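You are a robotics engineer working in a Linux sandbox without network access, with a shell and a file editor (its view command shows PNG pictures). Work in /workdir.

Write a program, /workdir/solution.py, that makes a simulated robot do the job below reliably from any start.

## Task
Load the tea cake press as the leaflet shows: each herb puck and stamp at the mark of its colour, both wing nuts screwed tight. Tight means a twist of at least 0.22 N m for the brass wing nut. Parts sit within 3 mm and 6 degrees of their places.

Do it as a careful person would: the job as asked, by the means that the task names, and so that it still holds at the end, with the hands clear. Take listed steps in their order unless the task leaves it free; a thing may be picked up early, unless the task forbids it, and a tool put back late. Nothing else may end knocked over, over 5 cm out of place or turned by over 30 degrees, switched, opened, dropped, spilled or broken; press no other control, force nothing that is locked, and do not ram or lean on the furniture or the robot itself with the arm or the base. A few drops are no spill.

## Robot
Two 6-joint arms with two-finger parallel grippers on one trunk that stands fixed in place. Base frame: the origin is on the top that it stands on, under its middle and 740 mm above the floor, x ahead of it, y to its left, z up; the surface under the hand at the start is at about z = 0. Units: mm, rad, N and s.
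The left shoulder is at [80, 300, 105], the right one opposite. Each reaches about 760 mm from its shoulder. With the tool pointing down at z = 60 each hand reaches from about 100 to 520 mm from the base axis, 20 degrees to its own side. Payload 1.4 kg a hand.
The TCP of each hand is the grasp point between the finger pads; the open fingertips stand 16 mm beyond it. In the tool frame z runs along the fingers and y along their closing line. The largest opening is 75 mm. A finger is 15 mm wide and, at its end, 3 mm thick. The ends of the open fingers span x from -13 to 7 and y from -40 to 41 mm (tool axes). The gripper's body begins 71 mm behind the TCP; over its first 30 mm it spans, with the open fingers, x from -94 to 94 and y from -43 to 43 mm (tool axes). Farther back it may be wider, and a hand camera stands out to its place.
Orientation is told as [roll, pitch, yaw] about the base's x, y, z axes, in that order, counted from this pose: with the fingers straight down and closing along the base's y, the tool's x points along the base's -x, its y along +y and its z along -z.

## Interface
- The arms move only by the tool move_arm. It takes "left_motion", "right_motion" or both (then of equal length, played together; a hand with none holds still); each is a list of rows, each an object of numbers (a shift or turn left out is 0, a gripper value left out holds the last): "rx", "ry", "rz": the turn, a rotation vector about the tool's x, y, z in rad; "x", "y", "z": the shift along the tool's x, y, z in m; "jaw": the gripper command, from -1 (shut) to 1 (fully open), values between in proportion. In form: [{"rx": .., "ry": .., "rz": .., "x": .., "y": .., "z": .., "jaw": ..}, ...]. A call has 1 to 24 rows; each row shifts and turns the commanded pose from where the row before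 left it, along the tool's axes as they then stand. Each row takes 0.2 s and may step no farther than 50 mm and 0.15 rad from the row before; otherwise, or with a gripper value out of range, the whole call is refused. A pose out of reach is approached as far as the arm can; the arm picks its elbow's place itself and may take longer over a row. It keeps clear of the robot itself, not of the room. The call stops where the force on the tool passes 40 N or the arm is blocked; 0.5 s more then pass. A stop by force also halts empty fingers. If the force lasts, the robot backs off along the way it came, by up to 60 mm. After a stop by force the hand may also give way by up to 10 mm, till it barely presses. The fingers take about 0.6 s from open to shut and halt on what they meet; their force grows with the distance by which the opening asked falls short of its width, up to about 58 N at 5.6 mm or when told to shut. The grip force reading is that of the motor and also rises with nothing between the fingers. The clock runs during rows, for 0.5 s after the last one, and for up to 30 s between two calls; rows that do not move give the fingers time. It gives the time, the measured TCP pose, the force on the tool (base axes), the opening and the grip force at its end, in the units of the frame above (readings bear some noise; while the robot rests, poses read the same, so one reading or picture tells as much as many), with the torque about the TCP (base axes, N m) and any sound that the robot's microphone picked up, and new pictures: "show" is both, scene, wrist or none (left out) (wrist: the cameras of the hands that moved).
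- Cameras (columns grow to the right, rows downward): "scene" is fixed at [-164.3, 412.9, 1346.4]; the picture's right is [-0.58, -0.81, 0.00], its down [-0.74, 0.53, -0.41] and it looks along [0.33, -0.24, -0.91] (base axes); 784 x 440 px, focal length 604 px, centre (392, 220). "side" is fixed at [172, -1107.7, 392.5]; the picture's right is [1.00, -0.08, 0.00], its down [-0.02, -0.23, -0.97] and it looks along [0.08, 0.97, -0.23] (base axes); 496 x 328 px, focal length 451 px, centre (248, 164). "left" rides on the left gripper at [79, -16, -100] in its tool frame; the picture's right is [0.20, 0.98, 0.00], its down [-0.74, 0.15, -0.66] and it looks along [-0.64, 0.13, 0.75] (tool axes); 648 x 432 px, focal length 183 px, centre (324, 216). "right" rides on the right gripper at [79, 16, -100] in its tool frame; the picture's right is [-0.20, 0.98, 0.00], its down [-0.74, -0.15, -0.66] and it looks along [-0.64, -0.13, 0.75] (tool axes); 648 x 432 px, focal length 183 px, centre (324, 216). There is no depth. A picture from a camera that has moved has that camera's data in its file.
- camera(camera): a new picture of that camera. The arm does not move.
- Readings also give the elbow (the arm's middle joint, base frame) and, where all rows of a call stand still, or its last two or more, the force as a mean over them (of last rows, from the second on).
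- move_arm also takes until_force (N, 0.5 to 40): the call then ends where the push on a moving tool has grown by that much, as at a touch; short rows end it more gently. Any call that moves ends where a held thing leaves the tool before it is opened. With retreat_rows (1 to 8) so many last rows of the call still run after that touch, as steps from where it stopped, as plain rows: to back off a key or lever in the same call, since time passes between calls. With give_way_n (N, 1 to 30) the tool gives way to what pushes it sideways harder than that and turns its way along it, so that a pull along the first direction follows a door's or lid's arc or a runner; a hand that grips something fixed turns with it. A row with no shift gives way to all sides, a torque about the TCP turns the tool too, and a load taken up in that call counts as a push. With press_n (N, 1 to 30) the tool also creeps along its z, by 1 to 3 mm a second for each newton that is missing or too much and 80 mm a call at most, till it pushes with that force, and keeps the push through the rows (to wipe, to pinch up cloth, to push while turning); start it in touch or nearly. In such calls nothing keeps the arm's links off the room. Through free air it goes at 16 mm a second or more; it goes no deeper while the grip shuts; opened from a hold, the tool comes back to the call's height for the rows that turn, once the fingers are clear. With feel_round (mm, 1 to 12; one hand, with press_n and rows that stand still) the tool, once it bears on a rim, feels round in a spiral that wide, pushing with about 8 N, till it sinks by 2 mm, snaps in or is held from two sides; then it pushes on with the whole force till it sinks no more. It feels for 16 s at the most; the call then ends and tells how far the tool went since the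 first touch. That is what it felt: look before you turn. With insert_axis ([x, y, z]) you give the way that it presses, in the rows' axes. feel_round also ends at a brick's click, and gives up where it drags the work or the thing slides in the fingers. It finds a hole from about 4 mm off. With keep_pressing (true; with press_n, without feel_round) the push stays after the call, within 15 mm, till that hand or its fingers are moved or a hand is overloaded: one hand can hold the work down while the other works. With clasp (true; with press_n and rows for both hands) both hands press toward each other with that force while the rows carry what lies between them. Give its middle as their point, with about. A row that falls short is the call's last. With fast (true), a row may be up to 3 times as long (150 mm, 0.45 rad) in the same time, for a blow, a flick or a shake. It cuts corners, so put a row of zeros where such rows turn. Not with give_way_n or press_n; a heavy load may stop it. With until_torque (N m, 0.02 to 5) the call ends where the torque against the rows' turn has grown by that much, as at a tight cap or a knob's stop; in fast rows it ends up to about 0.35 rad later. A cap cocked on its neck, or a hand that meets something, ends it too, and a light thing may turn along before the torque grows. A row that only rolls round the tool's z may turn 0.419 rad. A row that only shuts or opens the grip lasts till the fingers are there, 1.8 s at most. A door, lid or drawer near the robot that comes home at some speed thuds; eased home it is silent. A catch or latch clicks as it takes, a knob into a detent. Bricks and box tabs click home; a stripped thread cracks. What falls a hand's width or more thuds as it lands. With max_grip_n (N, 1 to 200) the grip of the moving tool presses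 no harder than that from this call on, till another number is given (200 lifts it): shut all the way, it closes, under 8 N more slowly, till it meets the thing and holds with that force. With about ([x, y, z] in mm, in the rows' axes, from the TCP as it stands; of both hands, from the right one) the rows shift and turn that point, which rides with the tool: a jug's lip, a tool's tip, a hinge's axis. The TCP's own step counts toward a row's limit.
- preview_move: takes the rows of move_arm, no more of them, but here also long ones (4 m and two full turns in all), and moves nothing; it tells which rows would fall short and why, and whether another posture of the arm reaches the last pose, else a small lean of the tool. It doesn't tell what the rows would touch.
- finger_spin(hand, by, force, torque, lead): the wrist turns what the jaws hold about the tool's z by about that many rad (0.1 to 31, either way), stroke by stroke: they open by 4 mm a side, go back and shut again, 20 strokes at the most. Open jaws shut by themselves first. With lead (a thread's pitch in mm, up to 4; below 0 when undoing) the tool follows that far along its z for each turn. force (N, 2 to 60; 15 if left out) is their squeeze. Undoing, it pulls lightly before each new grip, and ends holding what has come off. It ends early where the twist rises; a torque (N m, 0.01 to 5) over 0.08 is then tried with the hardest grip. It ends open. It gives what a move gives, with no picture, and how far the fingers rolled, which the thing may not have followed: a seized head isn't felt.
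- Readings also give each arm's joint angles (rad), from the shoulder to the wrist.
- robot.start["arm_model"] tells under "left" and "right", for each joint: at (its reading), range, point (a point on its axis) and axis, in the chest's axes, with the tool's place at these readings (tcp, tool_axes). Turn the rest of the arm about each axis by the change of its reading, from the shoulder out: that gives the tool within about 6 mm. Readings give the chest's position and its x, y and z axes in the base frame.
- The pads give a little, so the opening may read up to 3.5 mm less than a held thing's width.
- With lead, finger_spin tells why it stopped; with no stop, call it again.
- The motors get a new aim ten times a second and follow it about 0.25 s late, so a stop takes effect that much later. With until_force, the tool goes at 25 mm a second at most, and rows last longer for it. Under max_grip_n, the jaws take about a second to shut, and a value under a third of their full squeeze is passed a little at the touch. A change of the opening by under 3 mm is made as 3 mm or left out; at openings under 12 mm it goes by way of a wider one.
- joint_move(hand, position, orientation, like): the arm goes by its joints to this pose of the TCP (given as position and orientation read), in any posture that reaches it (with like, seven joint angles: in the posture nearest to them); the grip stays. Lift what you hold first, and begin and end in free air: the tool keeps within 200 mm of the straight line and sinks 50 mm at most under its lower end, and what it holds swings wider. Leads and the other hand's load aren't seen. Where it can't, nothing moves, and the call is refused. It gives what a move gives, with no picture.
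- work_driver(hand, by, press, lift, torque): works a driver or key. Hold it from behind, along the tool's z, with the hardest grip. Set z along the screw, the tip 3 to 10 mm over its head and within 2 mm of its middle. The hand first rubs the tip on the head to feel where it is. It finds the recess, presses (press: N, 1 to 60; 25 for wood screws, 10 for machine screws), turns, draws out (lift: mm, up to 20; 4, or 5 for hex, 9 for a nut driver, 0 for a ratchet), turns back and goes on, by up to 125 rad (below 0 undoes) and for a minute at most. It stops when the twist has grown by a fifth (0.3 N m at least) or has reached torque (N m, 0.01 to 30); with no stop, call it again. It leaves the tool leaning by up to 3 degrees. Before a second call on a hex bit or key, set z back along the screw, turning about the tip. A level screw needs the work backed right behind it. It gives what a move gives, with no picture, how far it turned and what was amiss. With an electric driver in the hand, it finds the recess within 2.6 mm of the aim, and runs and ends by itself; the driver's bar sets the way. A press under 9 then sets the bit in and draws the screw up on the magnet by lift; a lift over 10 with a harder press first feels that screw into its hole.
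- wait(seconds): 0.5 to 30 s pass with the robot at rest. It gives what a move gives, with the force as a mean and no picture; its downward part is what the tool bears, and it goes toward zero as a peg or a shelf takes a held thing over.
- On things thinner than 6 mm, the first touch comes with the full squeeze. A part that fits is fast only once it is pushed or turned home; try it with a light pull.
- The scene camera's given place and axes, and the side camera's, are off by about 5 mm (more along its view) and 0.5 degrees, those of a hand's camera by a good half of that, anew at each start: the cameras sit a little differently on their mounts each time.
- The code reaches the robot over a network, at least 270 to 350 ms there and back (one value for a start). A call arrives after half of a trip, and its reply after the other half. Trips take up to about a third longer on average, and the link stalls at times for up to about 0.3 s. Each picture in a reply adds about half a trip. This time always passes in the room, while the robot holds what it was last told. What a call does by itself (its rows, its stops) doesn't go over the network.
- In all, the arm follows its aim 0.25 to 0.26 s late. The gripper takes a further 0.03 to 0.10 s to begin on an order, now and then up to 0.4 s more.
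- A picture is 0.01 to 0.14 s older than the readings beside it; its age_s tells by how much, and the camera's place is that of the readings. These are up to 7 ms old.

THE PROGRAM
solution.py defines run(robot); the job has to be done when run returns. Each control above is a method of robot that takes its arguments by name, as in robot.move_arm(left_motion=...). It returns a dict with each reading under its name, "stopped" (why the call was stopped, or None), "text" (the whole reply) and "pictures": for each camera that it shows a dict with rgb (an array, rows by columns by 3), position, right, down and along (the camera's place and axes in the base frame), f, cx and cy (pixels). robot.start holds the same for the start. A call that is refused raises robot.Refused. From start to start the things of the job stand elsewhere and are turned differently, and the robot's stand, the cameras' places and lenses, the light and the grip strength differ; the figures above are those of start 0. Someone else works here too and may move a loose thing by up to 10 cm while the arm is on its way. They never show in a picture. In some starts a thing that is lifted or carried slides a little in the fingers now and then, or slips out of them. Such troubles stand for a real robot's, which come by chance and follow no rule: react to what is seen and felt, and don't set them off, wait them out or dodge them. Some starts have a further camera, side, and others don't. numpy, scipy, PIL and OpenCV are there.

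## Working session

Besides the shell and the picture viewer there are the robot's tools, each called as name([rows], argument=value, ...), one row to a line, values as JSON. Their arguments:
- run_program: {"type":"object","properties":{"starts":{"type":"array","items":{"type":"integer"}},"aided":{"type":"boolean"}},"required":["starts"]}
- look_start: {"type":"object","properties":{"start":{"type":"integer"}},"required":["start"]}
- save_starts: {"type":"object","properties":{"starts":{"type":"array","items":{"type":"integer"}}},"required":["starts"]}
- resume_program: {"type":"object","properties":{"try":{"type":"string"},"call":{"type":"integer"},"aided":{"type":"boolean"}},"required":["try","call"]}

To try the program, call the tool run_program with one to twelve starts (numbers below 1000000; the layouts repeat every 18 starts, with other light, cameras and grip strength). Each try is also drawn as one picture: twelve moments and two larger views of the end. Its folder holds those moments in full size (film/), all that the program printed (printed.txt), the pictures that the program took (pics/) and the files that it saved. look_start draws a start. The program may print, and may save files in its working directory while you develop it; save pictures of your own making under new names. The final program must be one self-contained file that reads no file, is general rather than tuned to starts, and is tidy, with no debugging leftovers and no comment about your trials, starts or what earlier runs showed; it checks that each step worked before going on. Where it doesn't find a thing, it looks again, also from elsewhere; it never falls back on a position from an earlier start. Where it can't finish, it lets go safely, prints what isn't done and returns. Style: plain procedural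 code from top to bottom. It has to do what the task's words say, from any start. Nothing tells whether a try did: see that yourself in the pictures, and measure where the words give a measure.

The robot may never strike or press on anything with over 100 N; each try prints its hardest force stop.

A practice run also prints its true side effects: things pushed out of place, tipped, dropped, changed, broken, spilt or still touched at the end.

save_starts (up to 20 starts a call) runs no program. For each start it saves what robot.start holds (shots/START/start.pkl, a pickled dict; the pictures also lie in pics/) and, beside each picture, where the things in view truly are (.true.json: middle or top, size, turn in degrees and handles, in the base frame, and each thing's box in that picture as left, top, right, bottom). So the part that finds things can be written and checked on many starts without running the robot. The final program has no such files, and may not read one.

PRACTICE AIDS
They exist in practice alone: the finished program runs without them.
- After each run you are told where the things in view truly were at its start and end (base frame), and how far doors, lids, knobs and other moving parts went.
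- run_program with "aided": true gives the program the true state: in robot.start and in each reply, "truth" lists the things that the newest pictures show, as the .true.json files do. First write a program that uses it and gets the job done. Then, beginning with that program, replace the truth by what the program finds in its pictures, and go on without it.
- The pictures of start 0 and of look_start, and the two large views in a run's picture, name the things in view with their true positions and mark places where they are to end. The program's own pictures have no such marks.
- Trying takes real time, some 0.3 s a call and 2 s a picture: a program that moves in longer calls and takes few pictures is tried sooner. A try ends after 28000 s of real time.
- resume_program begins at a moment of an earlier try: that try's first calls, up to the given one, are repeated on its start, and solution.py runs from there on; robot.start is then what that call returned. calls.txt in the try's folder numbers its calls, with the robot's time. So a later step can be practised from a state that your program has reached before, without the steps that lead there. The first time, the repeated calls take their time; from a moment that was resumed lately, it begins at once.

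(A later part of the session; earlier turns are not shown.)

```bash
cd /workdir; ls; wc -l src/*; cat src/a_base.py src/c_arms.py
```

```text
__pycache__
bed0.py
bed1.py
build.sh
cal1.py
dev.py
devrun.py
e1.py
e2.py
e3.py
ed.py
fing.py
fit0.py
geo1.py
geo2.py
geo3.py
geo4.py
io_.py
kin.py
mont.py
pics
resume.txt
runs
shots
sol.py
solution.py
src
start0
t_bedfit.py
t_carry.py
t_crop.py
t_det.py
t_disc.py
t_disc2.py
t_first.py
t_held.py
t_ins.py
t_log.py
t_log2.py
t_log3.py
t_model.py
t_nut.py
t_nut2.py
t_reach.py
t_view.py
t_x.py
tr.py
tr.sh
v
  241 src/a_base.py
  262 src/b_vision.py
  175 src/c_arms.py
  180 src/d_look.py
  161 src/e_move.py
   55 src/f_survey.py
  152 src/g_grasp.py
  136 src/h_insert.py
  143 src/i_nuts.py
   71 src/j_run.py
 1576 total
"""Load the tea cake press as its leaflet shows.

Order: mould rings on the seats, pucks and then stamps into the rings at the mark of
their colour, the beam over the posts, the collars, and the wing nuts screwed tight.

The joint readings are a few degrees off, so the hand cameras do the fine work: the
known outlines of the bed, the boards and the parts are fitted to the edges in each
picture, and a Kalman filter learns the arms' errors from these fits.

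Units are mm and rad. A pose is a 4 x 4 matrix. A thing's origin is the middle of its
foot, with z up and x along its length.
"""
from functools import lru_cache, partial
from itertools import permutations
from types import SimpleNamespace

import cv2
import numpy as np
from numpy.linalg import inv, norm
from scipy.spatial import ConvexHull

HANDS = ("left", "right")
COLOURS = ("red", "yellow", "green")

BOARD_TOP, BED_TOP, POST_TOP = 8.0, 18.0, 118.0
SEATS_X, POSTS_X = (-54.0, 0.0, 54.0), (-102.0, 102.0)
HEIGHT = dict(ring=34.0, puck=16.0, stamp=38.0, beam=14.0, collar=14.0, nut=24.0)
GRIP_WIDTH = dict(ring=45.5, puck=35.0, stamp=27.5, beam=28.0, collar=22.0, nut=21.0)
TIP, PAD = 16.0, 10.0
FULL_GAP = 75.0


def trace(*words):
    pass


class Mishap(Exception):
    """A step went otherwise than planned and has to be tried anew."""


class Stuck(Exception):
    """A step cannot be done."""


# ---------------------------------------------------------------- poses

def turn(vector):
    return cv2.Rodrigues(np.asarray(vector, float))[0]


def pose(position=(0, 0, 0), rotation=(0, 0, 0)):
    result = np.eye(4)
    result[:3, :3] = turn(rotation)
    result[:3, 3] = position
    return result


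def upright(x, y, z, yaw=0.0):
    return pose((x, y, z), (0, 0, yaw))


def from_step(step):
    return pose(step[:3], step[3:])


def to_step(matrix):
    """The shift and the rotation vector of a pose."""
    r = matrix[:3, :3]
    axis = np.array([r[2, 1] - r[1, 2], r[0, 2] - r[2, 0], r[1, 0] - r[0, 1]]) / 2
    angle = np.arctan2(norm(axis), (np.trace(r) - 1) / 2)
    return np.r_[matrix[:3, 3], axis * angle / max(norm(axis), 1e-12)]


def apply(matrix, points):
    return np.asarray(points, float) @ matrix[:3, :3].T + matrix[:3, 3]


def lifted(matrix, height):
    return pose((0, 0, height)) @ matrix


def wrap(angle):
    return (angle + np.pi) % (2 * np.pi) - np.pi


def heading(matrix):
    return np.arctan2(matrix[1, 0], matrix[0, 0])


def tilt_of(matrix):
    return np.arccos(np.clip(matrix[2, 2], -1, 1))


def apart(a, b):
    return norm(a[:2, 3] - b[:2, 3])


FINGERS_DOWN = np.diag([-1.0, 1.0, -1.0, 1.0])


# ---------------------------------------------------------------- shapes

def solid(vertices):
    """A convex body: its corners and the planes of its faces."""
    vertices = np.array(vertices, float)
    planes = np.unique(np.round(ConvexHull(vertices).equations, 4), axis=0)
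    return SimpleNamespace(vertices=vertices, planes=planes)


def circle(radius, z, count, x=0.0, y=0.0):
    angles = np.arange(count) * 2 * np.pi / count
    return np.c_[x + radius * np.cos(angles), y + radius * np.sin(angles), np.full(count, z)]


def drum(radius, low, high, bevel=0.0, x=0.0):
    levels = [(radius - bevel, low), (radius, low + bevel), (radius, high - bevel), (radius - bevel, high)]
    return solid(np.vstack([circle(r * 1.004, z, 28, x) for r, z in sorted(set(levels))]))


def oblong(half_x, half_y, z, x=0.0, y=0.0):
    return np.array([(x + i * half_x, y + j * half_y, z) for i, j in ((-1, -1), (1, -1), (1, 1), (-1, 1))])


def slab(half_x, half_y, low, high, x=0.0, y=0.0):
    return solid(np.vstack([oblong(half_x, half_y, z, x, y) for z in (low, high)]))


def wing(side):
    profile = ((9, 2), (19, 7.5), (23.2, 13.5), (24, 22), (19, 23.5), (16.5, 23), (9, 14.5))
    return solid([(side * x, y, z) for x, z in profile for y in (-2.2, 2.2)])


def along(corners, spacing):
    """Evenly spaced points round a closed polygon, with its direction at each."""
    sides = np.roll(corners, -1, axis=0) - corners
    lengths = norm(sides, axis=1) + 1e-9
    ends = np.cumsum(lengths)
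    count = max(int(ends[-1] / spacing), 6)
    travelled = (np.arange(count) + 0.5) * ends[-1] / count
    side = np.searchsorted(ends, travelled)
    directions = sides[side] / lengths[side, None]
    return corners[side] + (travelled - ends[side] + lengths[side])[:, None] * directions, directions


def field(half_x, half_y, z, spacing, x=0.0, y=0.0):
    xs, ys = (np.linspace(-h, h, int(2 * h / spacing) + 2) for h in (half_x, half_y))
    return np.array([(x + i, y + j, z) for i in xs for j in ys])


def shape(solids, lines, paint, top, spacing):
    """solids give the silhouette and lines the further edges. paint lists (colour, points);
    the colour None is the part's own. top is the height at which it is searched for."""
    rims = [along(body.vertices[np.sort(cv2.convexHull(np.float32(body.vertices[:, :2]), returnPoints=False)[:, 0])], 8)[0]
            for body in solids]
    hull = np.vstack([np.c_[rim[:, :2], np.full(len(rim), z)] for body, rim in zip(solids, rims)
                      for z in np.linspace(body.vertices[:, 2].min(), body.vertices[:, 2].max(),
                                           2 + int(np.ptp(body.vertices[:, 2]) / 15))])
    return SimpleNamespace(solids=solids, lines=lines, paint=paint, top=top, spacing=spacing, hull=hull)


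def mark_points(seat):
    return field(16, 5, BED_TOP, 5, SEATS_X[seat], -36)


SHAPES = dict(
    board=shape([slab(133.3, 98.4, 4, 11.2)], [],
                [("grey", along(oblong(122, 88, 11), 10)[0]), ("warm", along(oblong(143, 108, 11), 10)[0])], 11, 8),
    bed=shape([slab(119.8, 47.9, 3, 16.8)] + [drum(4.92, BED_TOP - 1, POST_TOP, 1.2, x) for x in POSTS_X],
              [oblong(119.6, 47.7, 17.2)] + [oblong(20.07, 8.07, BED_TOP, x, -36) for x in SEATS_X] + [circle(16.88, 23.65, 40, x) for x in SEATS_X],
              [("dark", np.vstack([field(105, 6, BED_TOP, 12, 0, 34), field(8, 8, BED_TOP, 8, -98, -32),
                                   field(8, 8, BED_TOP, 8, 98, -32)])),
               ("coloured", np.vstack([mark_points(seat) for seat in range(3)]))], BED_TOP, 5.5),
    ring=shape([drum(22.7, 0, 33.7, 0.5)], [circle(19.75, 33.3, 40), circle(18.55, 0, 40)],
               [("grey", circle(21, 34, 24))], 33.5, 3.5),
    puck=shape([drum(17.45, 0, 16, 1.0)], [], [(None, circle(14.5, 16, 20)), (None, circle(7, 16, 8))], 15.5, 3),
    stamp=shape([drum(18.0, 0, 13, 0.2), drum(13.6, 12, 38, 1.3)], [circle(12.9, 37.7, 40)],
                [(None, np.vstack([circle(9, 38, 12), circle(13.7, 27, 16)])), ("warm", circle(18.1, 8, 20))], 37.5, 3),
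    beam=shape([slab(117.3, 13.6, 0.5, 13.7)], [circle(5.5, 14, 24, x) for x in POSTS_X] + [oblong(117, 13.2, 14)],
               [("grey", field(90, 8, 14, 12)), ("dark", np.vstack([circle(2, 14, 4, x) for x in POSTS_X]))], 14, 3.5),
    collar=shape([drum(11.0, 0, 14, 0.1)], [circle(6.4, 14, 24)], [("dark", circle(8.8, 14, 16))], 14, 2),
    nut=shape([drum(10.45, 0, 13.9), wing(-1), wing(1)], [circle(5.27, 13.9, 24), circle(10.45, 13.9, 32)],
              [("yellow", circle(8, 14, 16))], 14, 2))


@lru_cache(maxsize=None)
def gripper_solids(gap):
    """The two fingers and the body of a hand, in the tool's frame."""
    finger = ((6.5, 0, 16), (6.5, 3, 16), (-5, 0, 16), (-5, 3, 16), (7, 0, -70), (7, 26, -70), (7, 25, -55),
              (-74, 0, -70), (-74, 26, -70), (-60, 25, -55))
    return ([solid([(x, side * (gap / 2 + y), z) for x, y, z in finger]) for side in (-1, 1)]
            + [slab(52, max(48, gap / 2 + 26), -102, -62, -43), slab(45, 42, -210, -102, -45)])


def fingertip_edges(gap):
    """The silhouette of both fingertips as the hand's own camera sees it."""
    chain = np.array([(7, 5.6, -2), (6.5, 2.9, 15.75), (6.5, 0, 15.75), (-4.8, 0, 15.75), (-21.7, 0, -4)])
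    points, directions = [], []
    for side in (-1, 1):
        corners = (chain + (0, gap / 2, 0)) * (1, side, 1)
        for a, b, count in zip(corners, corners[1:], (8, 2, 5, 8)):
            points += [a + (b - a) * (i + 1) / (count + 1) for i in range(count)]
            directions += [(b - a) / norm(b - a)] * count
    return np.array(points), np.array(directions), np.zeros(len(points), bool), 1.0


def hidden(points, eye, body, grow):
    """Which points the convex body, grown by a margin, hides from the eye."""
    here = points @ body.planes[:, :3].T + body.planes[:, 3] - grow
    there = body.planes[:, :3] @ eye + body.planes[:, 3] - grow
    crossing = here / np.where(np.abs(here - there) < 1e-9, 1e-9, here - there)
    enters = np.where((here > 0) & (there <= 0), crossing, 0).max(axis=1)
    leaves = np.where((here <= 0) & (there > 0), crossing, 1).min(axis=1)
    return (enters < leaves) & ~((here > 0) & (there > 0)).any(axis=1)


def self_hidden(kind, points, eye):
    if kind == "ring":
        share = (HEIGHT["ring"] - points[:, 2]) / max(eye[2], 40)
        through_bore = norm(points[:, :2] + share[:, None] * (eye[:2] - points[:, :2]), axis=1) < 17
        return (points[:, 2] < 30) & (norm(points[:, :2], axis=1) < 20) & ~through_bore
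    return np.any([hidden(points, eye, body, -0.5) for body in SHAPES[kind].solids], axis=0)


def outline(kind, eye):
    """The edges of a thing that show from an eye: points, directions, and which border on the table."""
    model = SHAPES[kind]
    pieces = []
    for body in model.solids:
        rays = body.vertices - eye
        ahead = rays.mean(axis=0) / norm(rays.mean(axis=0))
        if kind in ("bed", "board", "beam") and np.ptp(body.vertices[:, 0]) > 100:
            ahead = np.array([0.0, 0.0, -1.0])
        right = np.cross(ahead, (0.6, 0.8, 0) if abs(ahead[2]) > 0.5 else (0, 0, 1))
        flat = np.c_[rays @ right, rays @ np.cross(ahead, right)] / np.maximum(rays @ ahead, 1)[:, None]
        order = cv2.convexHull(np.float32(1000 * flat), clockwise=True, returnPoints=False)[:, 0]
        pieces.append(along(body.vertices[order], model.spacing))
    pieces += [along(line, min(model.spacing, np.ptp(line[:, 0]) / 4)) for line in model.lines]
    points, directions = (np.vstack(part) for part in zip(*pieces))
    on_table = np.arange(len(points)) < (len(pieces[0][0]) if kind in ("bed", "board") else 0)
    keep = ~self_hidden(kind, points, eye)
    return points[keep], directions[keep], on_table[keep]


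# ---------------------------------------------------------------- the arms and their errors

JOINTS = [0, 1, 3, 4, 5, 6]
OFFSET_SPREAD = np.radians([0.8, 0.8, 0.8, 2.4, 2.4, 2.4])
PLAY_SPREAD = np.radians([0.25, 0.2, 0.25, 0.35, 0.3, 0.3])
STAND_SPREAD = np.array([9, 7, 4, 0.008, 0.008, 0.005])
MOUNT_SPREAD = np.array([2.5, 2.5, 2.5, 0.005, 0.005, 0.005])


def read_pose(reply, hand):
    roll, pitch, yaw = reply[hand + "_orientation"]
    return pose(reply[hand + "_position"], (0, 0, yaw)) @ pose(rotation=(0, pitch, 0)) \
        @ pose(rotation=(roll, 0, 0)) @ FINGERS_DOWN


def make_arm(start, hand, slots):
    """An arm's geometry and state. offsets, play, stand and mount are its slots in the filter."""
    model, chest = start["arm_model"][hand], np.array(start["chest position"])
    points, axes = np.array(model["point"])[JOINTS] + chest, np.array(model["axis"])[JOINTS]
    axes /= norm(axes, axis=1, keepdims=True)
    twists = np.zeros((6, 4, 4))
    twists[:, :3, :3], twists[:, :3, 3] = np.cross(np.eye(3), axes[:, None]), np.cross(points, axes)
    tool = read_pose(start, hand)
    angles = np.array(start[hand + "_joint angles"])[JOINTS]
    return SimpleNamespace(hand=hand, points=points, axes=axes, twists=twists, at=angles, tool=tool,
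                           limits=np.array(model["range"])[JOINTS], foot=pose((*points[0, :2], 0)),
                           camera=inv(tool) @ make_view(start["pictures"][hand]).camera,
                           offsets=slots[0], play=slots[1], stand=slots[2], mount=slots[3],
                           angles=angles, read=tool, gap=start[hand + "_finger_gap"], part=None, grip=None,
                           first_grip=None)


def forward(arm, angles):
    """The tool's poses and Jacobians for rows of joint angles."""
    turned = (np.atleast_2d(angles) - arm.at)[:, :, None, None]
    joints = np.eye(4) + np.sin(turned) * arm.twists + (1 - np.cos(turned)) * (arm.twists @ arm.twists)
    frames = [joints[:, 0]]
    for k in range(1, 6):
        frames.append(frames[-1] @ joints[:, k])
    tools, frames = frames[-1] @ arm.tool, np.stack(frames, axis=1)
    axes = (frames[..., :3, :3] @ arm.axes[..., None])[..., 0]
    points = (frames[..., :3, :3] @ arm.points[..., None])[..., 0] + frames[..., :3, 3]
    return tools, np.concatenate([np.cross(axes, tools[:, None, :3, 3] - points), axes], axis=2).transpose(0, 2, 1)


def bearing(arm, places):
    """The direction from the arm's foot to poses."""
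    return np.arctan2(places[..., 1, 3] - arm.foot[1, 3], places[..., 0, 3] - arm.foot[0, 3])


def inverse(arm, tools):
    """Joint angles for tool poses; a pose out of reach gives NaN."""
    tools = np.reshape(tools, (-1, 4, 4))
    angles = np.tile([0.0, 0.2, 1.1, 1.3, 1.57, 0.0], (len(tools), 1))
    angles[:, 0] = arm.axes[0, 2] * bearing(arm, tools)
    angles[:, 5] = arm.axes[5, 2] * wrap(np.arctan2(-tools[:, 1, 0], -tools[:, 0, 0]) - bearing(arm, tools))
    scale = np.array([1, 1, 1, 200, 200, 200])[:, None]
    for _ in range(14):
        now, slopes = forward(arm, angles)
        twist = np.cross(now[:, :3, :3], tools[:, :3, :3], axis=1).sum(axis=2) / 2
        misses, slopes = np.c_[tools[:, :3, 3] - now[:, :3, 3], twist][..., None] * scale, slopes * scale
        if np.abs(misses).max() < 0.01:
            break
        across = slopes.transpose(0, 2, 1)
        steps = np.linalg.solve(across @ slopes + 30 * np.eye(6), across @ misses)[..., 0]
        angles += steps * 0.5 / np.maximum(np.abs(steps).max(axis=1, keepdims=True), 0.5)
    return np.where(np.abs(misses).max(axis=1) < 0.5, angles, np.nan)


def make_job(robot):
    """The state of the job. guess and doubt are the mean and the covariance of the Kalman filter:
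    each arm's joint offsets, joint play, stand and camera mount, then x, y and yaw of each landmark."""
    parts = [SimpleNamespace(kind=kind, colour=colour, place=None, lost=True, seated=False, turned=0.0)
             for kind, colours in (("ring", [None] * 3), ("puck", COLOURS), ("stamp", COLOURS), ("beam", [None]),
                                   ("collar", [None] * 2), ("nut", [None] * 2)) for colour in colours]
    landmarks = [SimpleNamespace(kind=kind, colour=None, place=None, slot=48 + 3 * i + np.arange(3), missed=True,
                                 sighted=False)
                 for i, kind in enumerate(("bed", "board", "board"))]
    spread = np.r_[np.tile(np.r_[OFFSET_SPREAD, PLAY_SPREAD, STAND_SPREAD, MOUNT_SPREAD], 2), np.ones(9)]
    return SimpleNamespace(robot=robot, reply=robot.start, parts=parts, landmarks=landmarks, bed=landmarks[0],
                           arms=[make_arm(robot.start, *each) for each in zip(HANDS, np.arange(48).reshape(2, 4, 6))],
                           seated={}, marks=np.zeros((3, 3)), guess=np.zeros(len(spread)), doubt=np.diag(spread ** 2))


def joint_error(job, arm):
    return job.guess[arm.offsets] + job.guess[arm.play]


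def stand_of(job, arm):
    return arm.foot @ from_step(job.guess[arm.stand]) @ inv(arm.foot)


def tools_at(job, arm, angles):
    """Where the tool truly is at rows of joint readings, as far as the filter knows."""
    return stand_of(job, arm) @ forward(arm, angles + joint_error(job, arm))[0]


def tool_of(job, arm):
    return tools_at(job, arm, arm.angles)[0]


def angles_for(job, arm, tools):
    """The joint readings that put the tool at true poses, and how far they stay inside their ranges."""
    angles = inverse(arm, inv(stand_of(job, arm)) @ tools) - joint_error(job, arm)
    return angles, np.nan_to_num(np.minimum(angles - arm.limits[:, 0], arm.limits[:, 1] - angles).min(axis=1), nan=-1)


def mount_of(job, arm):
    return arm.camera @ from_step(job.guess[arm.mount])


def note(job, reply):
    """Take in a reply's readings. What is known of a joint's play fades as the joint turns."""
    job.reply = reply
    for arm in job.arms:
        arm.read, arm.gap = read_pose(reply, arm.hand), reply[arm.hand + "_finger_gap"]
        angles = inverse(arm, arm.read)[0]
        if not norm(angles - np.array(reply[arm.hand + "_joint angles"])[JOINTS]) < 0.02:
            angles = np.array(reply[arm.hand + "_joint angles"])[JOINTS]
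        kept = np.ones(len(job.guess))
        kept[arm.play] = np.exp(-np.abs(angles - arm.angles) / 0.3 - 0.05 * (np.abs(angles - arm.angles).max() > 0.001))
        job.guess, job.doubt = kept * job.guess, kept[:, None] * job.doubt * kept
        job.doubt[arm.play, arm.play] += (1 - kept[arm.play] ** 2) * PLAY_SPREAD ** 2
        arm.angles = angles


def carried(place, origin, twists):
    """The steps of a thing, in its own frame, that twists (shift at origin, turn) in the outer frame give it."""
    back = place[:3, :3].T
    return np.vstack([back @ (twists[:3] + np.cross(twists[3:], place[:3, 3] - origin, axis=0)), back @ twists[3:]])


def mount_slopes(job, arm, place):
    """How a thing at this pose (tool frame) seems to step as the filter's values grow."""
    slopes = np.zeros((6, len(job.guess)))
    slopes[:, arm.mount] = -carried(inv(mount_of(job, arm)) @ place, np.zeros(3), np.eye(6))
    return slopes


def landmark_slopes(job, arm, landmark):
    tools, jacobians = forward(arm, arm.angles + joint_error(job, arm))
    place = inv(stand_of(job, arm)) @ landmark.place
    slopes = mount_slopes(job, arm, inv(tools[0]) @ place)
    slopes[:, arm.offsets] = slopes[:, arm.play] = -carried(place, tools[0, :3, 3], jacobians[0])
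    slopes[:, arm.stand] = -carried(landmark.place, arm.foot[:3, 3], np.eye(6))
    slopes[:, landmark.slot] = carried(landmark.place, landmark.place[:3, 3], np.eye(6)[:, [0, 1, 5]])
    return slopes


def learn(job, slopes, spread, fit):
    """Update the filter by a fit that began at its prediction. Parts move along with the nearest landmark."""
    pull, information = job.doubt @ slopes.T, 0.3 * fit.information
    job.guess = job.guess + pull @ np.linalg.solve(spread, fit.step)
    job.doubt = job.doubt - pull @ np.linalg.solve(np.eye(6) + information @ spread, information) @ pull.T
    job.doubt = (job.doubt + job.doubt.T) / 2
    known = [landmark for landmark in job.landmarks if landmark.place is not None]
    riders = [(part, min(known, key=lambda landmark: apart(landmark.place, part.place)))
              for part in job.parts if part.place is not None]
    for landmark in known:
        x, y, yaw = job.guess[landmark.slot]
        change = upright(x, y, 0, yaw) @ inv(landmark.place)
        for thing in [landmark] + [part for part, nearest in riders if nearest is landmark]:
            thing.place = change @ thing.place


def set_landmark(job, landmark, place):
    place = upright(*place[:2, 3], 0, heading(place))
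    for part in job.seated.values() if landmark is job.bed else ():
        part.place = place @ inv(landmark.place) @ part.place
    landmark.place, landmark.missed = place, False
    job.guess[landmark.slot] = *place[:2, 3], heading(place)
    job.doubt[landmark.slot], job.doubt[:, landmark.slot] = 0, 0
    job.doubt[landmark.slot, landmark.slot] = np.square((10, 10, 0.03))
```

```bash
cd /workdir; cat src/e_move.py src/f_survey.py
```

```text
# ---------------------------------------------------------------- moving

HIGH, LOW = 170.0, 105.0
OUT_OF_REACH = "out of reach"
HAND_CAMERA = slab(45, 45, -165, -78, 65)
FIXTURES = np.vstack([circle(radius, z, 24, x, y) for x, y, radius, top in ((0, 0, 65, 330), (60, 300, 55, 150), (60, -300, 55, 150))
                      for z in range(0, top, 25)])


def obstacles(job, ignore=()):
    """Points on everything that stands in the work area."""
    held = [arm.part for arm in job.arms]
    return np.vstack([FIXTURES] + [apply(thing.place, SHAPES[thing.kind].hull) for thing in job.parts + [job.bed]
                                   if thing.place is not None and not any(thing is other for other in [*held, *ignore])])


def distance_to(solids, places, points):
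    """For each pose of the solids, about how far they stay from the points."""
    nearest = np.full(len(places), 60.0)
    for i, place in enumerate(places):
        local = apply(inv(place), points[np.abs(points[:, :2] - place[:2, 3]).max(axis=1) < 170])
        for body in solids:
            nearest[i] = (local @ body.planes[:, :3].T + body.planes[:, 3]).max(axis=1).min(initial=nearest[i])
    return nearest


def clearance(tools, gap, points):
    return distance_to(gripper_solids(round(gap)) + [HAND_CAMERA], tools, points)


def front_edge(job):
    """The leaflet stands behind the bed and the boards; this is the x up to which the table is free."""
    return max(apply(landmark.place, SHAPES[landmark.kind].hull)[:, 0].max()
               for landmark in job.landmarks if landmark.place is not None)


def overhang(job, tools):
    """How far the hand reaches past the plane in which the leaflet may lean."""
    corners = np.vstack([body.vertices for body in gripper_solids(50) + [HAND_CAMERA]])
    points = corners @ tools[:, :3, :3].transpose(0, 2, 1) + tools[:, None, :3, 3]
    return (points[..., 0] - 0.3 * points[..., 2]).max(axis=1) - front_edge(job) - 20


def leaned(job, arm, tools):
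    """Joint readings for the poses, each leaned outward about the pads as little as it takes to be in reach."""
    tools = np.array(tools).reshape(-1, 4, 4)
    for _ in range(25):
        angles, room = angles_for(job, arm, tools)
        if room.min() > 0.015:
            return angles
        for i in np.flatnonzero(room <= 0.015):
            direction, pads = bearing(arm, tools[i]), pose(apply(tools[i], (0, 0, PAD)))
            lean = min(0.022 - room[i], 0.04) * np.array([np.sin(direction), -np.cos(direction), 0])
            tools[i] = pads @ pose(rotation=lean) @ inv(pads) @ tools[i]
    raise Mishap(f"the {arm.hand} arm cannot reach there")


def rows_through(arm, waypoints, stride, swing=0.14):
    """Rows that take the arm from where it is through joint readings."""
    rows, before, start = [], arm.read, arm.angles
    for end in waypoints:
        samples = forward(arm, np.linspace(start, end, 7))[0]
        steps = np.array([to_step(inv(a) @ b) for a, b in zip(samples, samples[1:])])
        count = int(6 * max(norm(steps[:, :3], axis=1).max() / stride, norm(steps[:, 3:], axis=1).max() / swing)) + 1
        for after in forward(arm, np.linspace(start, end, count + 1)[1:])[0]:
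            step = to_step(inv(before) @ after) / (1000, 1000, 1000, 1, 1, 1)
            rows.append(dict(zip(("x", "y", "z", "rx", "ry", "rz"), step.tolist())))
            before = after
        start = end
    return rows


def lose(job, arm):
    part, arm.part = arm.part, None
    x, y = (tool_of(job, arm) @ arm.grip)[:2, 3]
    part.place, part.lost = upright(x, y, BOARD_TOP, heading(tool_of(job, arm))), True
    raise Mishap(f"the {part.kind} slipped out of the fingers")


def play(job, arm, rows, picture=False, **options):
    """Send rows to an arm. Tells why the arm stopped early, if it did."""
    rows = rows + [{}] * picture
    while rows:
        batch, rows = rows[:24], rows[24:]
        show = "wrist" if picture and not rows else "none"
        try:
            note(job, job.robot.move_arm(**{arm.hand + "_motion": batch}, show=show, **options))
        except job.robot.Refused as refusal:
            raise Mishap(f"a move was refused ({refusal})") from None
        if arm.part is not None and ("left the tool" in (job.reply["stopped"] or "") or arm.gap < GRIP_WIDTH[arm.part.kind] - 7):
            lose(job, arm)
        if job.reply["stopped"] or OUT_OF_REACH in job.reply["text"]:
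            return job.reply["stopped"] or OUT_OF_REACH
    return None


def jaw(gap):
    return dict(jaw=float(np.clip(2 * gap / FULL_GAP - 1, -1, 1)))


def line(a, b, spacing=30.0):
    """Poses along the straight way from a to b."""
    step = to_step(inv(a) @ b)
    count = int(max(norm(step[:3]) / spacing, norm(step[3:]) / 0.25)) + 1
    return np.array([a @ from_step(step * (i + 1) / count) for i in range(count)])


def move(job, arm, goal, picture=False, stride=40.0, **options):
    """Go straight to a true pose."""
    rows = rows_through(arm, leaned(job, arm, line(tool_of(job, arm), goal)), stride)
    return play(job, arm, rows, picture, **options)


def crossing(job, arm, start, end, height):
    """Joint readings that swing the hand from over one pose to over another."""
    ends = leaned(job, arm, [lifted(tool, max(height - tool[2, 3], 0)) for tool in (start, end)])
    tools = tools_at(job, arm, np.linspace(*ends, int(np.abs(ends[1] - ends[0]).max() / 0.2) + 2))
    tools[:, 2, 3] = np.linspace(tools[0, 2, 3], tools[-1, 2, 3], len(tools))
    return leaned(job, arm, tools)


def travel(job, arm, goal, picture=False, gap=None):
    """Rise, swing over at the lowest height that clears everything, and come down to a true pose."""
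    make_way(job, arm, goal)
    start, points = tool_of(job, arm), obstacles(job)
    for height in np.linspace(LOW, HIGH, 4) if job.bed.sighted else [HIGH]:
        over = crossing(job, arm, start, goal, height)
        tools = tools_at(job, arm, np.vstack([np.linspace(a, b, 4) for a, b in zip(over, over[1:])]))
        room = clearance(tools, max(arm.gap, gap or 0), points).min()
        if arm.part is not None:
            room = min(room, distance_to(SHAPES[arm.part.kind].solids, tools @ arm.grip, points).min())
        if room > 16:
            break
    rise = leaned(job, arm, line(start, lifted(start, max(height - start[2, 3], 0))))
    fall = leaned(job, arm, line(lifted(goal, max(height - goal[2, 3], 0)), goal))
    rows = rows_through(arm, np.vstack([rise, over[1:], fall]), 32 if arm.part else 45)
    if gap is not None:
        rows[len(rise) - 1].update(jaw(gap))
    stopped = play(job, arm, rows, picture)
    if stopped:
        raise Mishap(f"the {arm.hand} arm was stopped on its way ({stopped})")


def facing(arm, x, y, z, twist=0.0):
    """The pose with the fingers down at a point, turned away from the arm's foot."""
    return upright(x, y, z, bearing(arm, pose((x, y, z))) + twist) @ FINGERS_DOWN


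def park(job, arm):
    goal = facing(arm, 250, 1.15 * arm.foot[1, 3], HIGH)
    if apart(tool_of(job, arm), goal) > 30:
        travel(job, arm, goal)


def make_way(job, arm, goal):
    """Take the other hand aside if this one is going near it."""
    other = job.arms[arm is job.arms[0]]
    if np.sign(arm.foot[1, 3]) * (goal[1, 3] - tool_of(job, other)[1, 3]) < 280:
        park(job, other)


# ---------------------------------------------------------------- the survey

def nearest_arm(job, place):
    return min(job.arms, key=lambda arm: apart(arm.foot, place))


def look_from(job, arm, x, y, twist=0.0):
    """Look down on a point of the table from as high as the hand gets."""
    offset = np.array([x, y]) - arm.foot[:2, 3]
    spot = arm.foot[:2, 3] + offset * np.clip(norm(offset), 175, 340) / norm(offset)
    travel(job, arm, facing(arm, *spot, HIGH, twist), picture=True, gap=FULL_GAP)
    return observe(job, arm)


def find_landmarks(job):
    """Find the bed and the boards in the scene picture; move the arms if they are in the way."""
    discover_landmarks(job, make_view(job.reply["pictures"]["scene"]))
    for reach, swing in ((175, 0.0), (200, 1.1), (200, -0.5)):
        if all(landmark.place is not None for landmark in job.landmarks):
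            return
        for arm in job.arms:
            x, y = arm.foot[:2, 3]
            discover_landmarks(job, look_from(job, arm, x + reach * np.cos(swing), y + reach * np.sin(swing) * np.sign(y)))
        discover_landmarks(job, make_view(job.robot.camera(camera="scene")["pictures"]["scene"]))
    if job.bed.place is None:
        raise Stuck("the press bed was not found")


def survey(job):
    for arm in job.arms:
        learn_mount(job, arm, hand_view(job, arm))
    find_landmarks(job)
    for landmark in job.landmarks[::-1]:
        if landmark.place is not None:
            arm = nearest_arm(job, landmark.place)
            view = look_from(job, arm, *landmark.place[:2, 3])
            learn_mount(job, arm, view)
            discover(job, view)


def search(job, parts):
    """Look from one place after another till one of these parts is found."""
    spots = [(part.place[0, 3] + dx, part.place[1, 3] + dy) for part in parts if part.place is not None
             for dx, dy in ((-30, 0), (-60, 70), (-60, -70))]
    spots += [(board.place[0, 3] - 50, board.place[1, 3] + dy) for dy in (70, -70)
              for board in job.landmarks[1:] if board.place is not None]
    spots += [(x, y) for x in (170, 320) for y in range(-420, 600, 125)]
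    for x, y in spots:
        if not all(part.lost for part in parts):
            return
        discover(job, look_from(job, nearest_arm(job, pose((x, y, 0))), x, y))
    if all(part.lost for part in parts):
        raise Stuck(f"the {parts[0].kind} was not found")
```

```bash
cd /workdir; cat src/g_grasp.py src/h_insert.py
```

```text
# ---------------------------------------------------------------- picking up

TIP_HEIGHT = dict(ring=17.0, puck=7.0, stamp=20.0, beam=3.5, collar=3.5, nut=3.5)
SQUEEZE = dict(ring=35, puck=6, stamp=40, beam=58, collar=50, nut=58)
PITCHES = (0.0, -0.12, -0.24, -0.36, 0.12)
ALL_ROUND = np.radians(np.arange(0, 360, 10))


def grasp(kind, pitch):
    """The tool's pose in the frame of a part that it holds."""
    return pose((0, 0, TIP_HEIGHT[kind] + TIP - PAD), (0, pitch, 0)) @ FINGERS_DOWN @ pose((0, 0, -PAD))


def best_turn(job, arm, place, hold, yaws, gap, rise, ignore):
    """The handiest turn of a hold about a pose's axis, and what speaks against it.
    The hand has to rise this far from there without leaning."""
    tools = np.array([place @ upright(0, 0, 0, yaw) @ hold for yaw in yaws])
    angles, room = angles_for(job, arm, tools)
    room = np.minimum(room, angles_for(job, arm, lifted(tools, rise))[1])
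    costs, fine = np.full(len(tools), np.inf), room > 0.04
    if fine.any():
        space = clearance(tools[fine], gap, obstacles(job, ignore))
        costs[fine] = (2 * ramp(room[fine], 0.25, 0.04) ** 2 + 4 * ramp(space, 12, 0) ** 2 + 3 * np.maximum(1.5 - space, 0)
                       + 0.1 * np.maximum(overhang(job, tools[fine]), 0) + 0.3 * np.abs(angles[fine, 5]))
    return yaws[costs.argmin()], costs.min()


def plan_pick(job, arm, part, goal, entry):
    """The cheapest (cost, hold, opening) that picks a part up and also suits the pose where it is to go."""
    plans = []
    for pitch in PITCHES:
        hold = grasp(part.kind, pitch)
        yaws = (0.0, np.pi) if part.kind in ("beam", "nut") else ALL_ROUND
        yaw, cost, gap = min(((*best_turn(job, arm, part.place, hold, yaws, GRIP_WIDTH[part.kind] + margin, 25, [part]),
                               GRIP_WIDTH[part.kind] + margin) for margin in (18, 9)), key=lambda each: each[1] - 0.05 * each[2])
        if np.isfinite(cost):
            cost += best_turn(job, arm, goal, hold, place_turns(part), GRIP_WIDTH[part.kind] + 7, entry + 8, [part])[1]
        plans.append((cost + 3 * abs(pitch), upright(0, 0, 0, yaw) @ hold, gap))
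    return min(plans, key=lambda plan: plan[0])


def place_turns(part):
    return (0.0, np.pi) if part.kind == "beam" else ALL_ROUND


def settle(job, arm, goal, tolerance):
    """Go to a pose, and go again while the readings say that friction left the hand short of it."""
    for _ in range(4):
        stopped = move(job, arm, goal, stride=15)
        if stopped or norm((inv(goal) @ tool_of(job, arm))[:3, 3]) < tolerance:
            return stopped
    return None


def squared_grip(grip):
    """A part's pose in the tool's frame once the pads have centred and squared it."""
    return pose((grip[0, 3], 0, grip[2, 3]), (0, np.arctan2(grip[0, 2], grip[2, 2]), 0))


def sight_held(job, arm, view):
    """Refit the part in the hand, which may have slid since it was gripped."""
    part, tool = arm.part, tool_of(job, arm)
    fit = fit_thing(view, part.kind, part.colour, tool @ arm.first_grip, (1.0, 0.4, 0.8, 0.008, 0.015, 0.015), part)
    trace("held", part.kind, fit.match, fit.paint, fit.visible, fit.step)
    if fit.match > 0.22 and fit.visible > 0.4:
        part.place, arm.grip = fit.place, inv(tool) @ fit.place


def pick(job, arm, part, hold, gap):
    """Pick a part up, looking again on the way down."""
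    above, planned = HEIGHT[part.kind] - TIP_HEIGHT[part.kind], part.place
    tool = planned @ hold
    for go, height in ((partial(travel, gap=gap), 24), (move, 4)):
        go(job, arm, lifted(tool, above + height), picture=True)
        observe(job, arm)
        if part.lost or apart(part.place, planned) > 12:
            raise Mishap(f"the {part.kind} is not where it was")
        tool, planned = part.place @ inv(planned) @ tool, part.place
    settle(job, arm, tool, 1.2)
    play(job, arm, [jaw(0)], max_grip_n=SQUEEZE[part.kind])
    trace("gripped", part.kind, arm.gap, to_step(inv(tool) @ tool_of(job, arm)))
    if abs(arm.gap - GRIP_WIDTH[part.kind] + 1) > 4:
        play(job, arm, [jaw(gap)])
        raise Mishap(f"the fingers missed the {part.kind}")
    arm.part, arm.grip = part, squared_grip(inv(tool_of(job, arm)) @ part.place)
    arm.first_grip = arm.grip
    move(job, arm, lifted(tool_of(job, arm), 20), stride=12)


def let_go(job, arm, margin=7.0):
    part, arm.part = arm.part, None
    part.place = tool_of(job, arm) @ arm.grip
    play(job, arm, [jaw(GRIP_WIDTH[part.kind] + margin)])


def look_at_work(job, arm):
    """Take in the newest picture while a part is in the hand."""
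    view = observe(job, arm)
    sight_held(job, arm, view)
    return view


def free_spots(job, part, arms):
    """Level, open places for a part that these arms all reach, the best first."""
    grid = np.array([(x, y, 0) for x in range(110, 420, 12) for y in range(-480, 600, 12)], float)
    reach = np.max([norm(grid - arm.foot[:3, 3], axis=1) for arm in arms], axis=0)
    grid, reach = grid[reach < 430], reach[reach < 430]
    floors = np.array([floor_under(job, grid + offset) for offset in circle(RADIUS[part.kind] + 14, 0, 12)])
    points = obstacles(job, [part])
    room = np.array([(norm(points[:, :2] - spot[:2], axis=1) - 50 * ramp(points[:, 2], 50, 110)).min() for spot in grid])
    scores = (np.minimum(room, 60) - 0.3 * np.maximum(reach - 340, 0) - 0.5 * np.maximum(grid[:, 0] + 70 - front_edge(job), 0)
              - 0.03 * norm(grid - part.place[:3, 3], axis=1))
    level = (np.ptp(floors, axis=0) == 0) & (floors[0] < BED_TOP) & (room > RADIUS[part.kind] + 12)
    return [upright(*grid[i, :2], floors[0, i]) for i in np.argsort(-scores) if level[i]]


def set_down(job, arm, spot):
    """Stand the held part on a free spot."""
    part = arm.part
    yaw, _ = best_turn(job, arm, spot, inv(arm.grip), ALL_ROUND, GRIP_WIDTH[part.kind] + 12, 25, [part])
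    spot = spot @ upright(0, 0, 0, yaw)
    travel(job, arm, lifted(spot, 12) @ inv(arm.grip), picture=True)
    look_at_work(job, arm)
    move(job, arm, lifted(spot, -1) @ inv(arm.grip), stride=6)
    let_go(job, arm, 12)
    part.place = upright(*part.place[:2, 3], spot[2, 3], heading(part.place))
    move(job, arm, lifted(tool_of(job, arm), 30), stride=20)


def fetch(job, part, goal, entry):
    """Get a part into a hand that reaches its goal, if need be by way of a spot that both hands reach."""
    worker = nearest_arm(job, goal)
    plans = [(plan_pick(job, arm, part, goal, entry), arm) for arm in job.arms]
    plan, arm = min(plans, key=lambda each: each[0][0] + 2 * (each[1] is not worker))
    trace("plans", [round(each[0][0], 1) for each in plans])
    giver = nearest_arm(job, part.place)
    if plan[0] > 7 and giver is not worker:
        for spot in free_spots(job, part, job.arms)[:12:3]:
            first = plan_pick(job, giver, part, spot, 10)
            second = plan_pick(job, worker, SimpleNamespace(kind=part.kind, place=spot), goal, entry)
            trace("relay", spot[:3, 3], first[0], second[0])
            if max(first[0], second[0]) < plan[0]:
                pick(job, giver, part, *first[1:])
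                set_down(job, giver, spot)
                plan, arm = plan_pick(job, worker, part, goal, entry), worker
                break
    if not np.isfinite(plan[0]):
        raise Stuck(f"the {part.kind} lies where it cannot be gripped")
    pick(job, arm, part, *plan[1:])
    return arm


# ---------------------------------------------------------------- putting a part in its place

FOOT = dict(ring=18.0, puck=24.0, stamp=40.0, beam=78.0, collar=92.0, nut=106.0)
MOUTH = dict(ring=24.0, puck=52.0, stamp=52.0, beam=POST_TOP, collar=POST_TOP, nut=POST_TOP)
RELEASE = dict(FOOT, puck=47.0, nut=114.5)
NUDGES = ((0, 0), (0, 0), (1.2, 0), (-1.2, 0), (0, 1.2), (0, -1.2))


def goal_of(job, kind, index):
    """Where a part belongs."""
    x = POSTS_X[index] if kind in ("collar", "nut") else 0.0 if kind == "beam" else SEATS_X[index]
    goal = job.bed.place @ pose((x, 0, FOOT[kind]))
    if kind in ("puck", "stamp"):
        goal[:2, 3] = job.seated["ring", index].place[:2, 3]
    return goal


def read_marks(job, view):
    """Add what this view shows of the colours of the bed's three marks."""
    for seat in range(3):
        seen = apply(inv(view.camera) @ job.bed.place, mark_points(seat))
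        seen = seen[in_sight(view, seen, job.bed)]
        if len(seen):
            job.marks[seat] += [colour_match(sample(view.rgb, project(view, seen)), colour).sum() for colour in COLOURS]


def mark_colour(job, seat):
    return COLOURS[max(permutations(range(3)), key=lambda order: job.marks[range(3), order].sum())[seat]]


def held_at(job, arm, index, yaw, height):
    """The tool's pose that holds its part over its place, with the part's foot at this height."""
    kind = arm.part.kind
    return lifted(goal_of(job, kind, index) @ upright(0, 0, 0, yaw), height - FOOT[kind]) @ inv(arm.grip)


def off_place(job, arm, index, yaw):
    """Look at the held part. Gives how far its farthest end is aside of its place, and the height of its foot."""
    view, kind = look_at_work(job, arm), arm.part.kind
    if kind in ("puck", "stamp") and shown(view, job.seated["ring", index]) > 0.3:
        sight_part(job, view, job.seated["ring", index])
    ends = np.array([(x, 0, 0) for x in (POSTS_X if kind == "beam" else [0])])
    misses = apply(inv(goal_of(job, kind, index) @ upright(0, 0, 0, yaw)) @ arm.part.place, ends) - ends
    trace("ERR", to_step(inv(goal_of(job, kind, index) @ upright(0, 0, 0, yaw)) @ arm.part.place))
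    return norm(misses[:, :2], axis=1).max(), FOOT[kind] + misses[:, 2].mean()


def insert(job, arm, index):
    """Line the held part up over its place and slide it down till it is home."""
    part, kind = arm.part, arm.part.kind
    yaw, _ = best_turn(job, arm, goal_of(job, kind, index), inv(arm.grip), place_turns(part), GRIP_WIDTH[kind] + 7,
                       MOUTH[kind] - FOOT[kind] + 8, [part])
    travel(job, arm, held_at(job, arm, index, yaw, MOUTH[kind] + 14), picture=True)
    off_place(job, arm, index, yaw)
    for nudge in NUDGES:
        for _ in range(3):
            move(job, arm, held_at(job, arm, index, yaw, MOUTH[kind] + (6 if kind == "beam" else 4)), picture=True)
            if off_place(job, arm, index, yaw)[0] < 0.8:
                break
        if job.bed.missed:
            raise Mishap("the press bed is not where it was")
        home = pose((*nudge, 0)) @ held_at(job, arm, index, yaw, RELEASE[kind] - 2)
        stopped = move(job, arm, home, picture=True, stride=8, until_force=12)
        aside, height = off_place(job, arm, index, yaw)
        trace("inserted", aside, height - RELEASE[kind])
        if height < RELEASE[kind] + (2.0 if kind == "nut" else 3.0) and aside < 4.5:
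            return
        if stopped and abs(height - MOUTH[kind]) < 8:
            feel_height(job, arm, part.place[:3, 3], height - MOUTH[kind])
    raise Mishap(f"the {kind} did not go in")


def sits_right(job, view, part, index):
    """Whether the view shows a part in its place; if it does, the part is entered as seated."""
    goal = goal_of(job, part.kind, index)
    if part.kind == "nut":
        goal[2, 3] = part.place[2, 3] if FOOT["collar"] < part.place[2, 3] < RELEASE["nut"] else RELEASE["nut"]
    if part.kind == "puck":
        top = apply(goal, field(13, 13, HEIGHT["puck"], 3))
        sight = view.camera[:3, 3] - top
        at_mouth = top + sight * ((MOUTH["puck"] - top[:, 2]) / sight[:, 2])[:, None]
        top = top[(norm(at_mouth[:, :2] - goal[:2, 3], axis=1) < 16) & (norm(top[:, :2] - goal[:2, 3], axis=1) < 15)]
        seen = apply(inv(view.camera), top)
        seen = seen[in_sight(view, seen, job.seated["ring", index])]
        match = colour_match(sample(view.rgb, project(view, seen)), part.colour).mean() if len(seen) > 3 else 0.0
        trace("sits", part.kind, match, len(seen))
        right = match > 0.35
    else:
        yaws = NUT_TURNS if part.kind == "nut" else None
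        fit = fit_thing(view, part.kind, part.colour, goal, (1, 1, 1.5, 0.015, 0.006, 0.1 if yaws else 0.004), part, yaws)
        trace("sits", part.kind, fit.match, fit.visible, fit.step)
        right = fit.match > 0.3 and norm(fit.step[:3]) < 3.5
        if part.kind == "ring":
            goal = goal @ pose((*fit.step[:2] * min(1.6 / norm(fit.step[:2]), 1), 0))
        if part.kind == "nut":
            goal = upright(*fit.place[:3, 3], heading(fit.place))
    if right:
        part.place, part.lost, part.seated, job.seated[part.kind, index] = goal, False, True, part
    return right


def seen_in_place(job, arm, part, index):
    """Look at a part's place from one side after another till it shows there."""
    return any(sits_right(job, look_from(job, arm, *goal_of(job, part.kind, index)[:2, 3], twist), part, index)
               for twist in (-0.8, 0.8))


def release(job, arm, index):
    """Let go, lift the hand and make sure that the part sits in its place."""
    part = arm.part
    let_go(job, arm)
    part.lost = True
    move(job, arm, lifted(tool_of(job, arm), max(MOUTH[part.kind] + 34 - tool_of(job, arm)[2, 3], 32)), picture=True)
    if not (sits_right(job, observe(job, arm), part, index) or seen_in_place(job, arm, part, index)):
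        raise Mishap(f"the {part.kind} does not sit in its place")


def load(job, kind, index):
    """Fetch a part and put it in its place, unless it has slipped into that place already."""
    colour = mark_colour(job, index) if kind in ("puck", "stamp") else None
    parts = [part for part in job.parts if (part.kind, part.colour) == (kind, colour) and not part.seated]
    goal = goal_of(job, kind, index)
    for part in parts:
        if part.lost and part.place is not None and apart(part.place, goal) < 30 \
                and seen_in_place(job, nearest_arm(job, goal), part, index):
            return
    search(job, parts)
    part = next(part for part in parts if not part.lost)
    arm = fetch(job, part, goal, MOUTH[kind] - FOOT[kind])
    insert(job, arm, index)
    if kind == "nut":
        start_nut(job, arm, index)
    else:
        release(job, arm, index)
```

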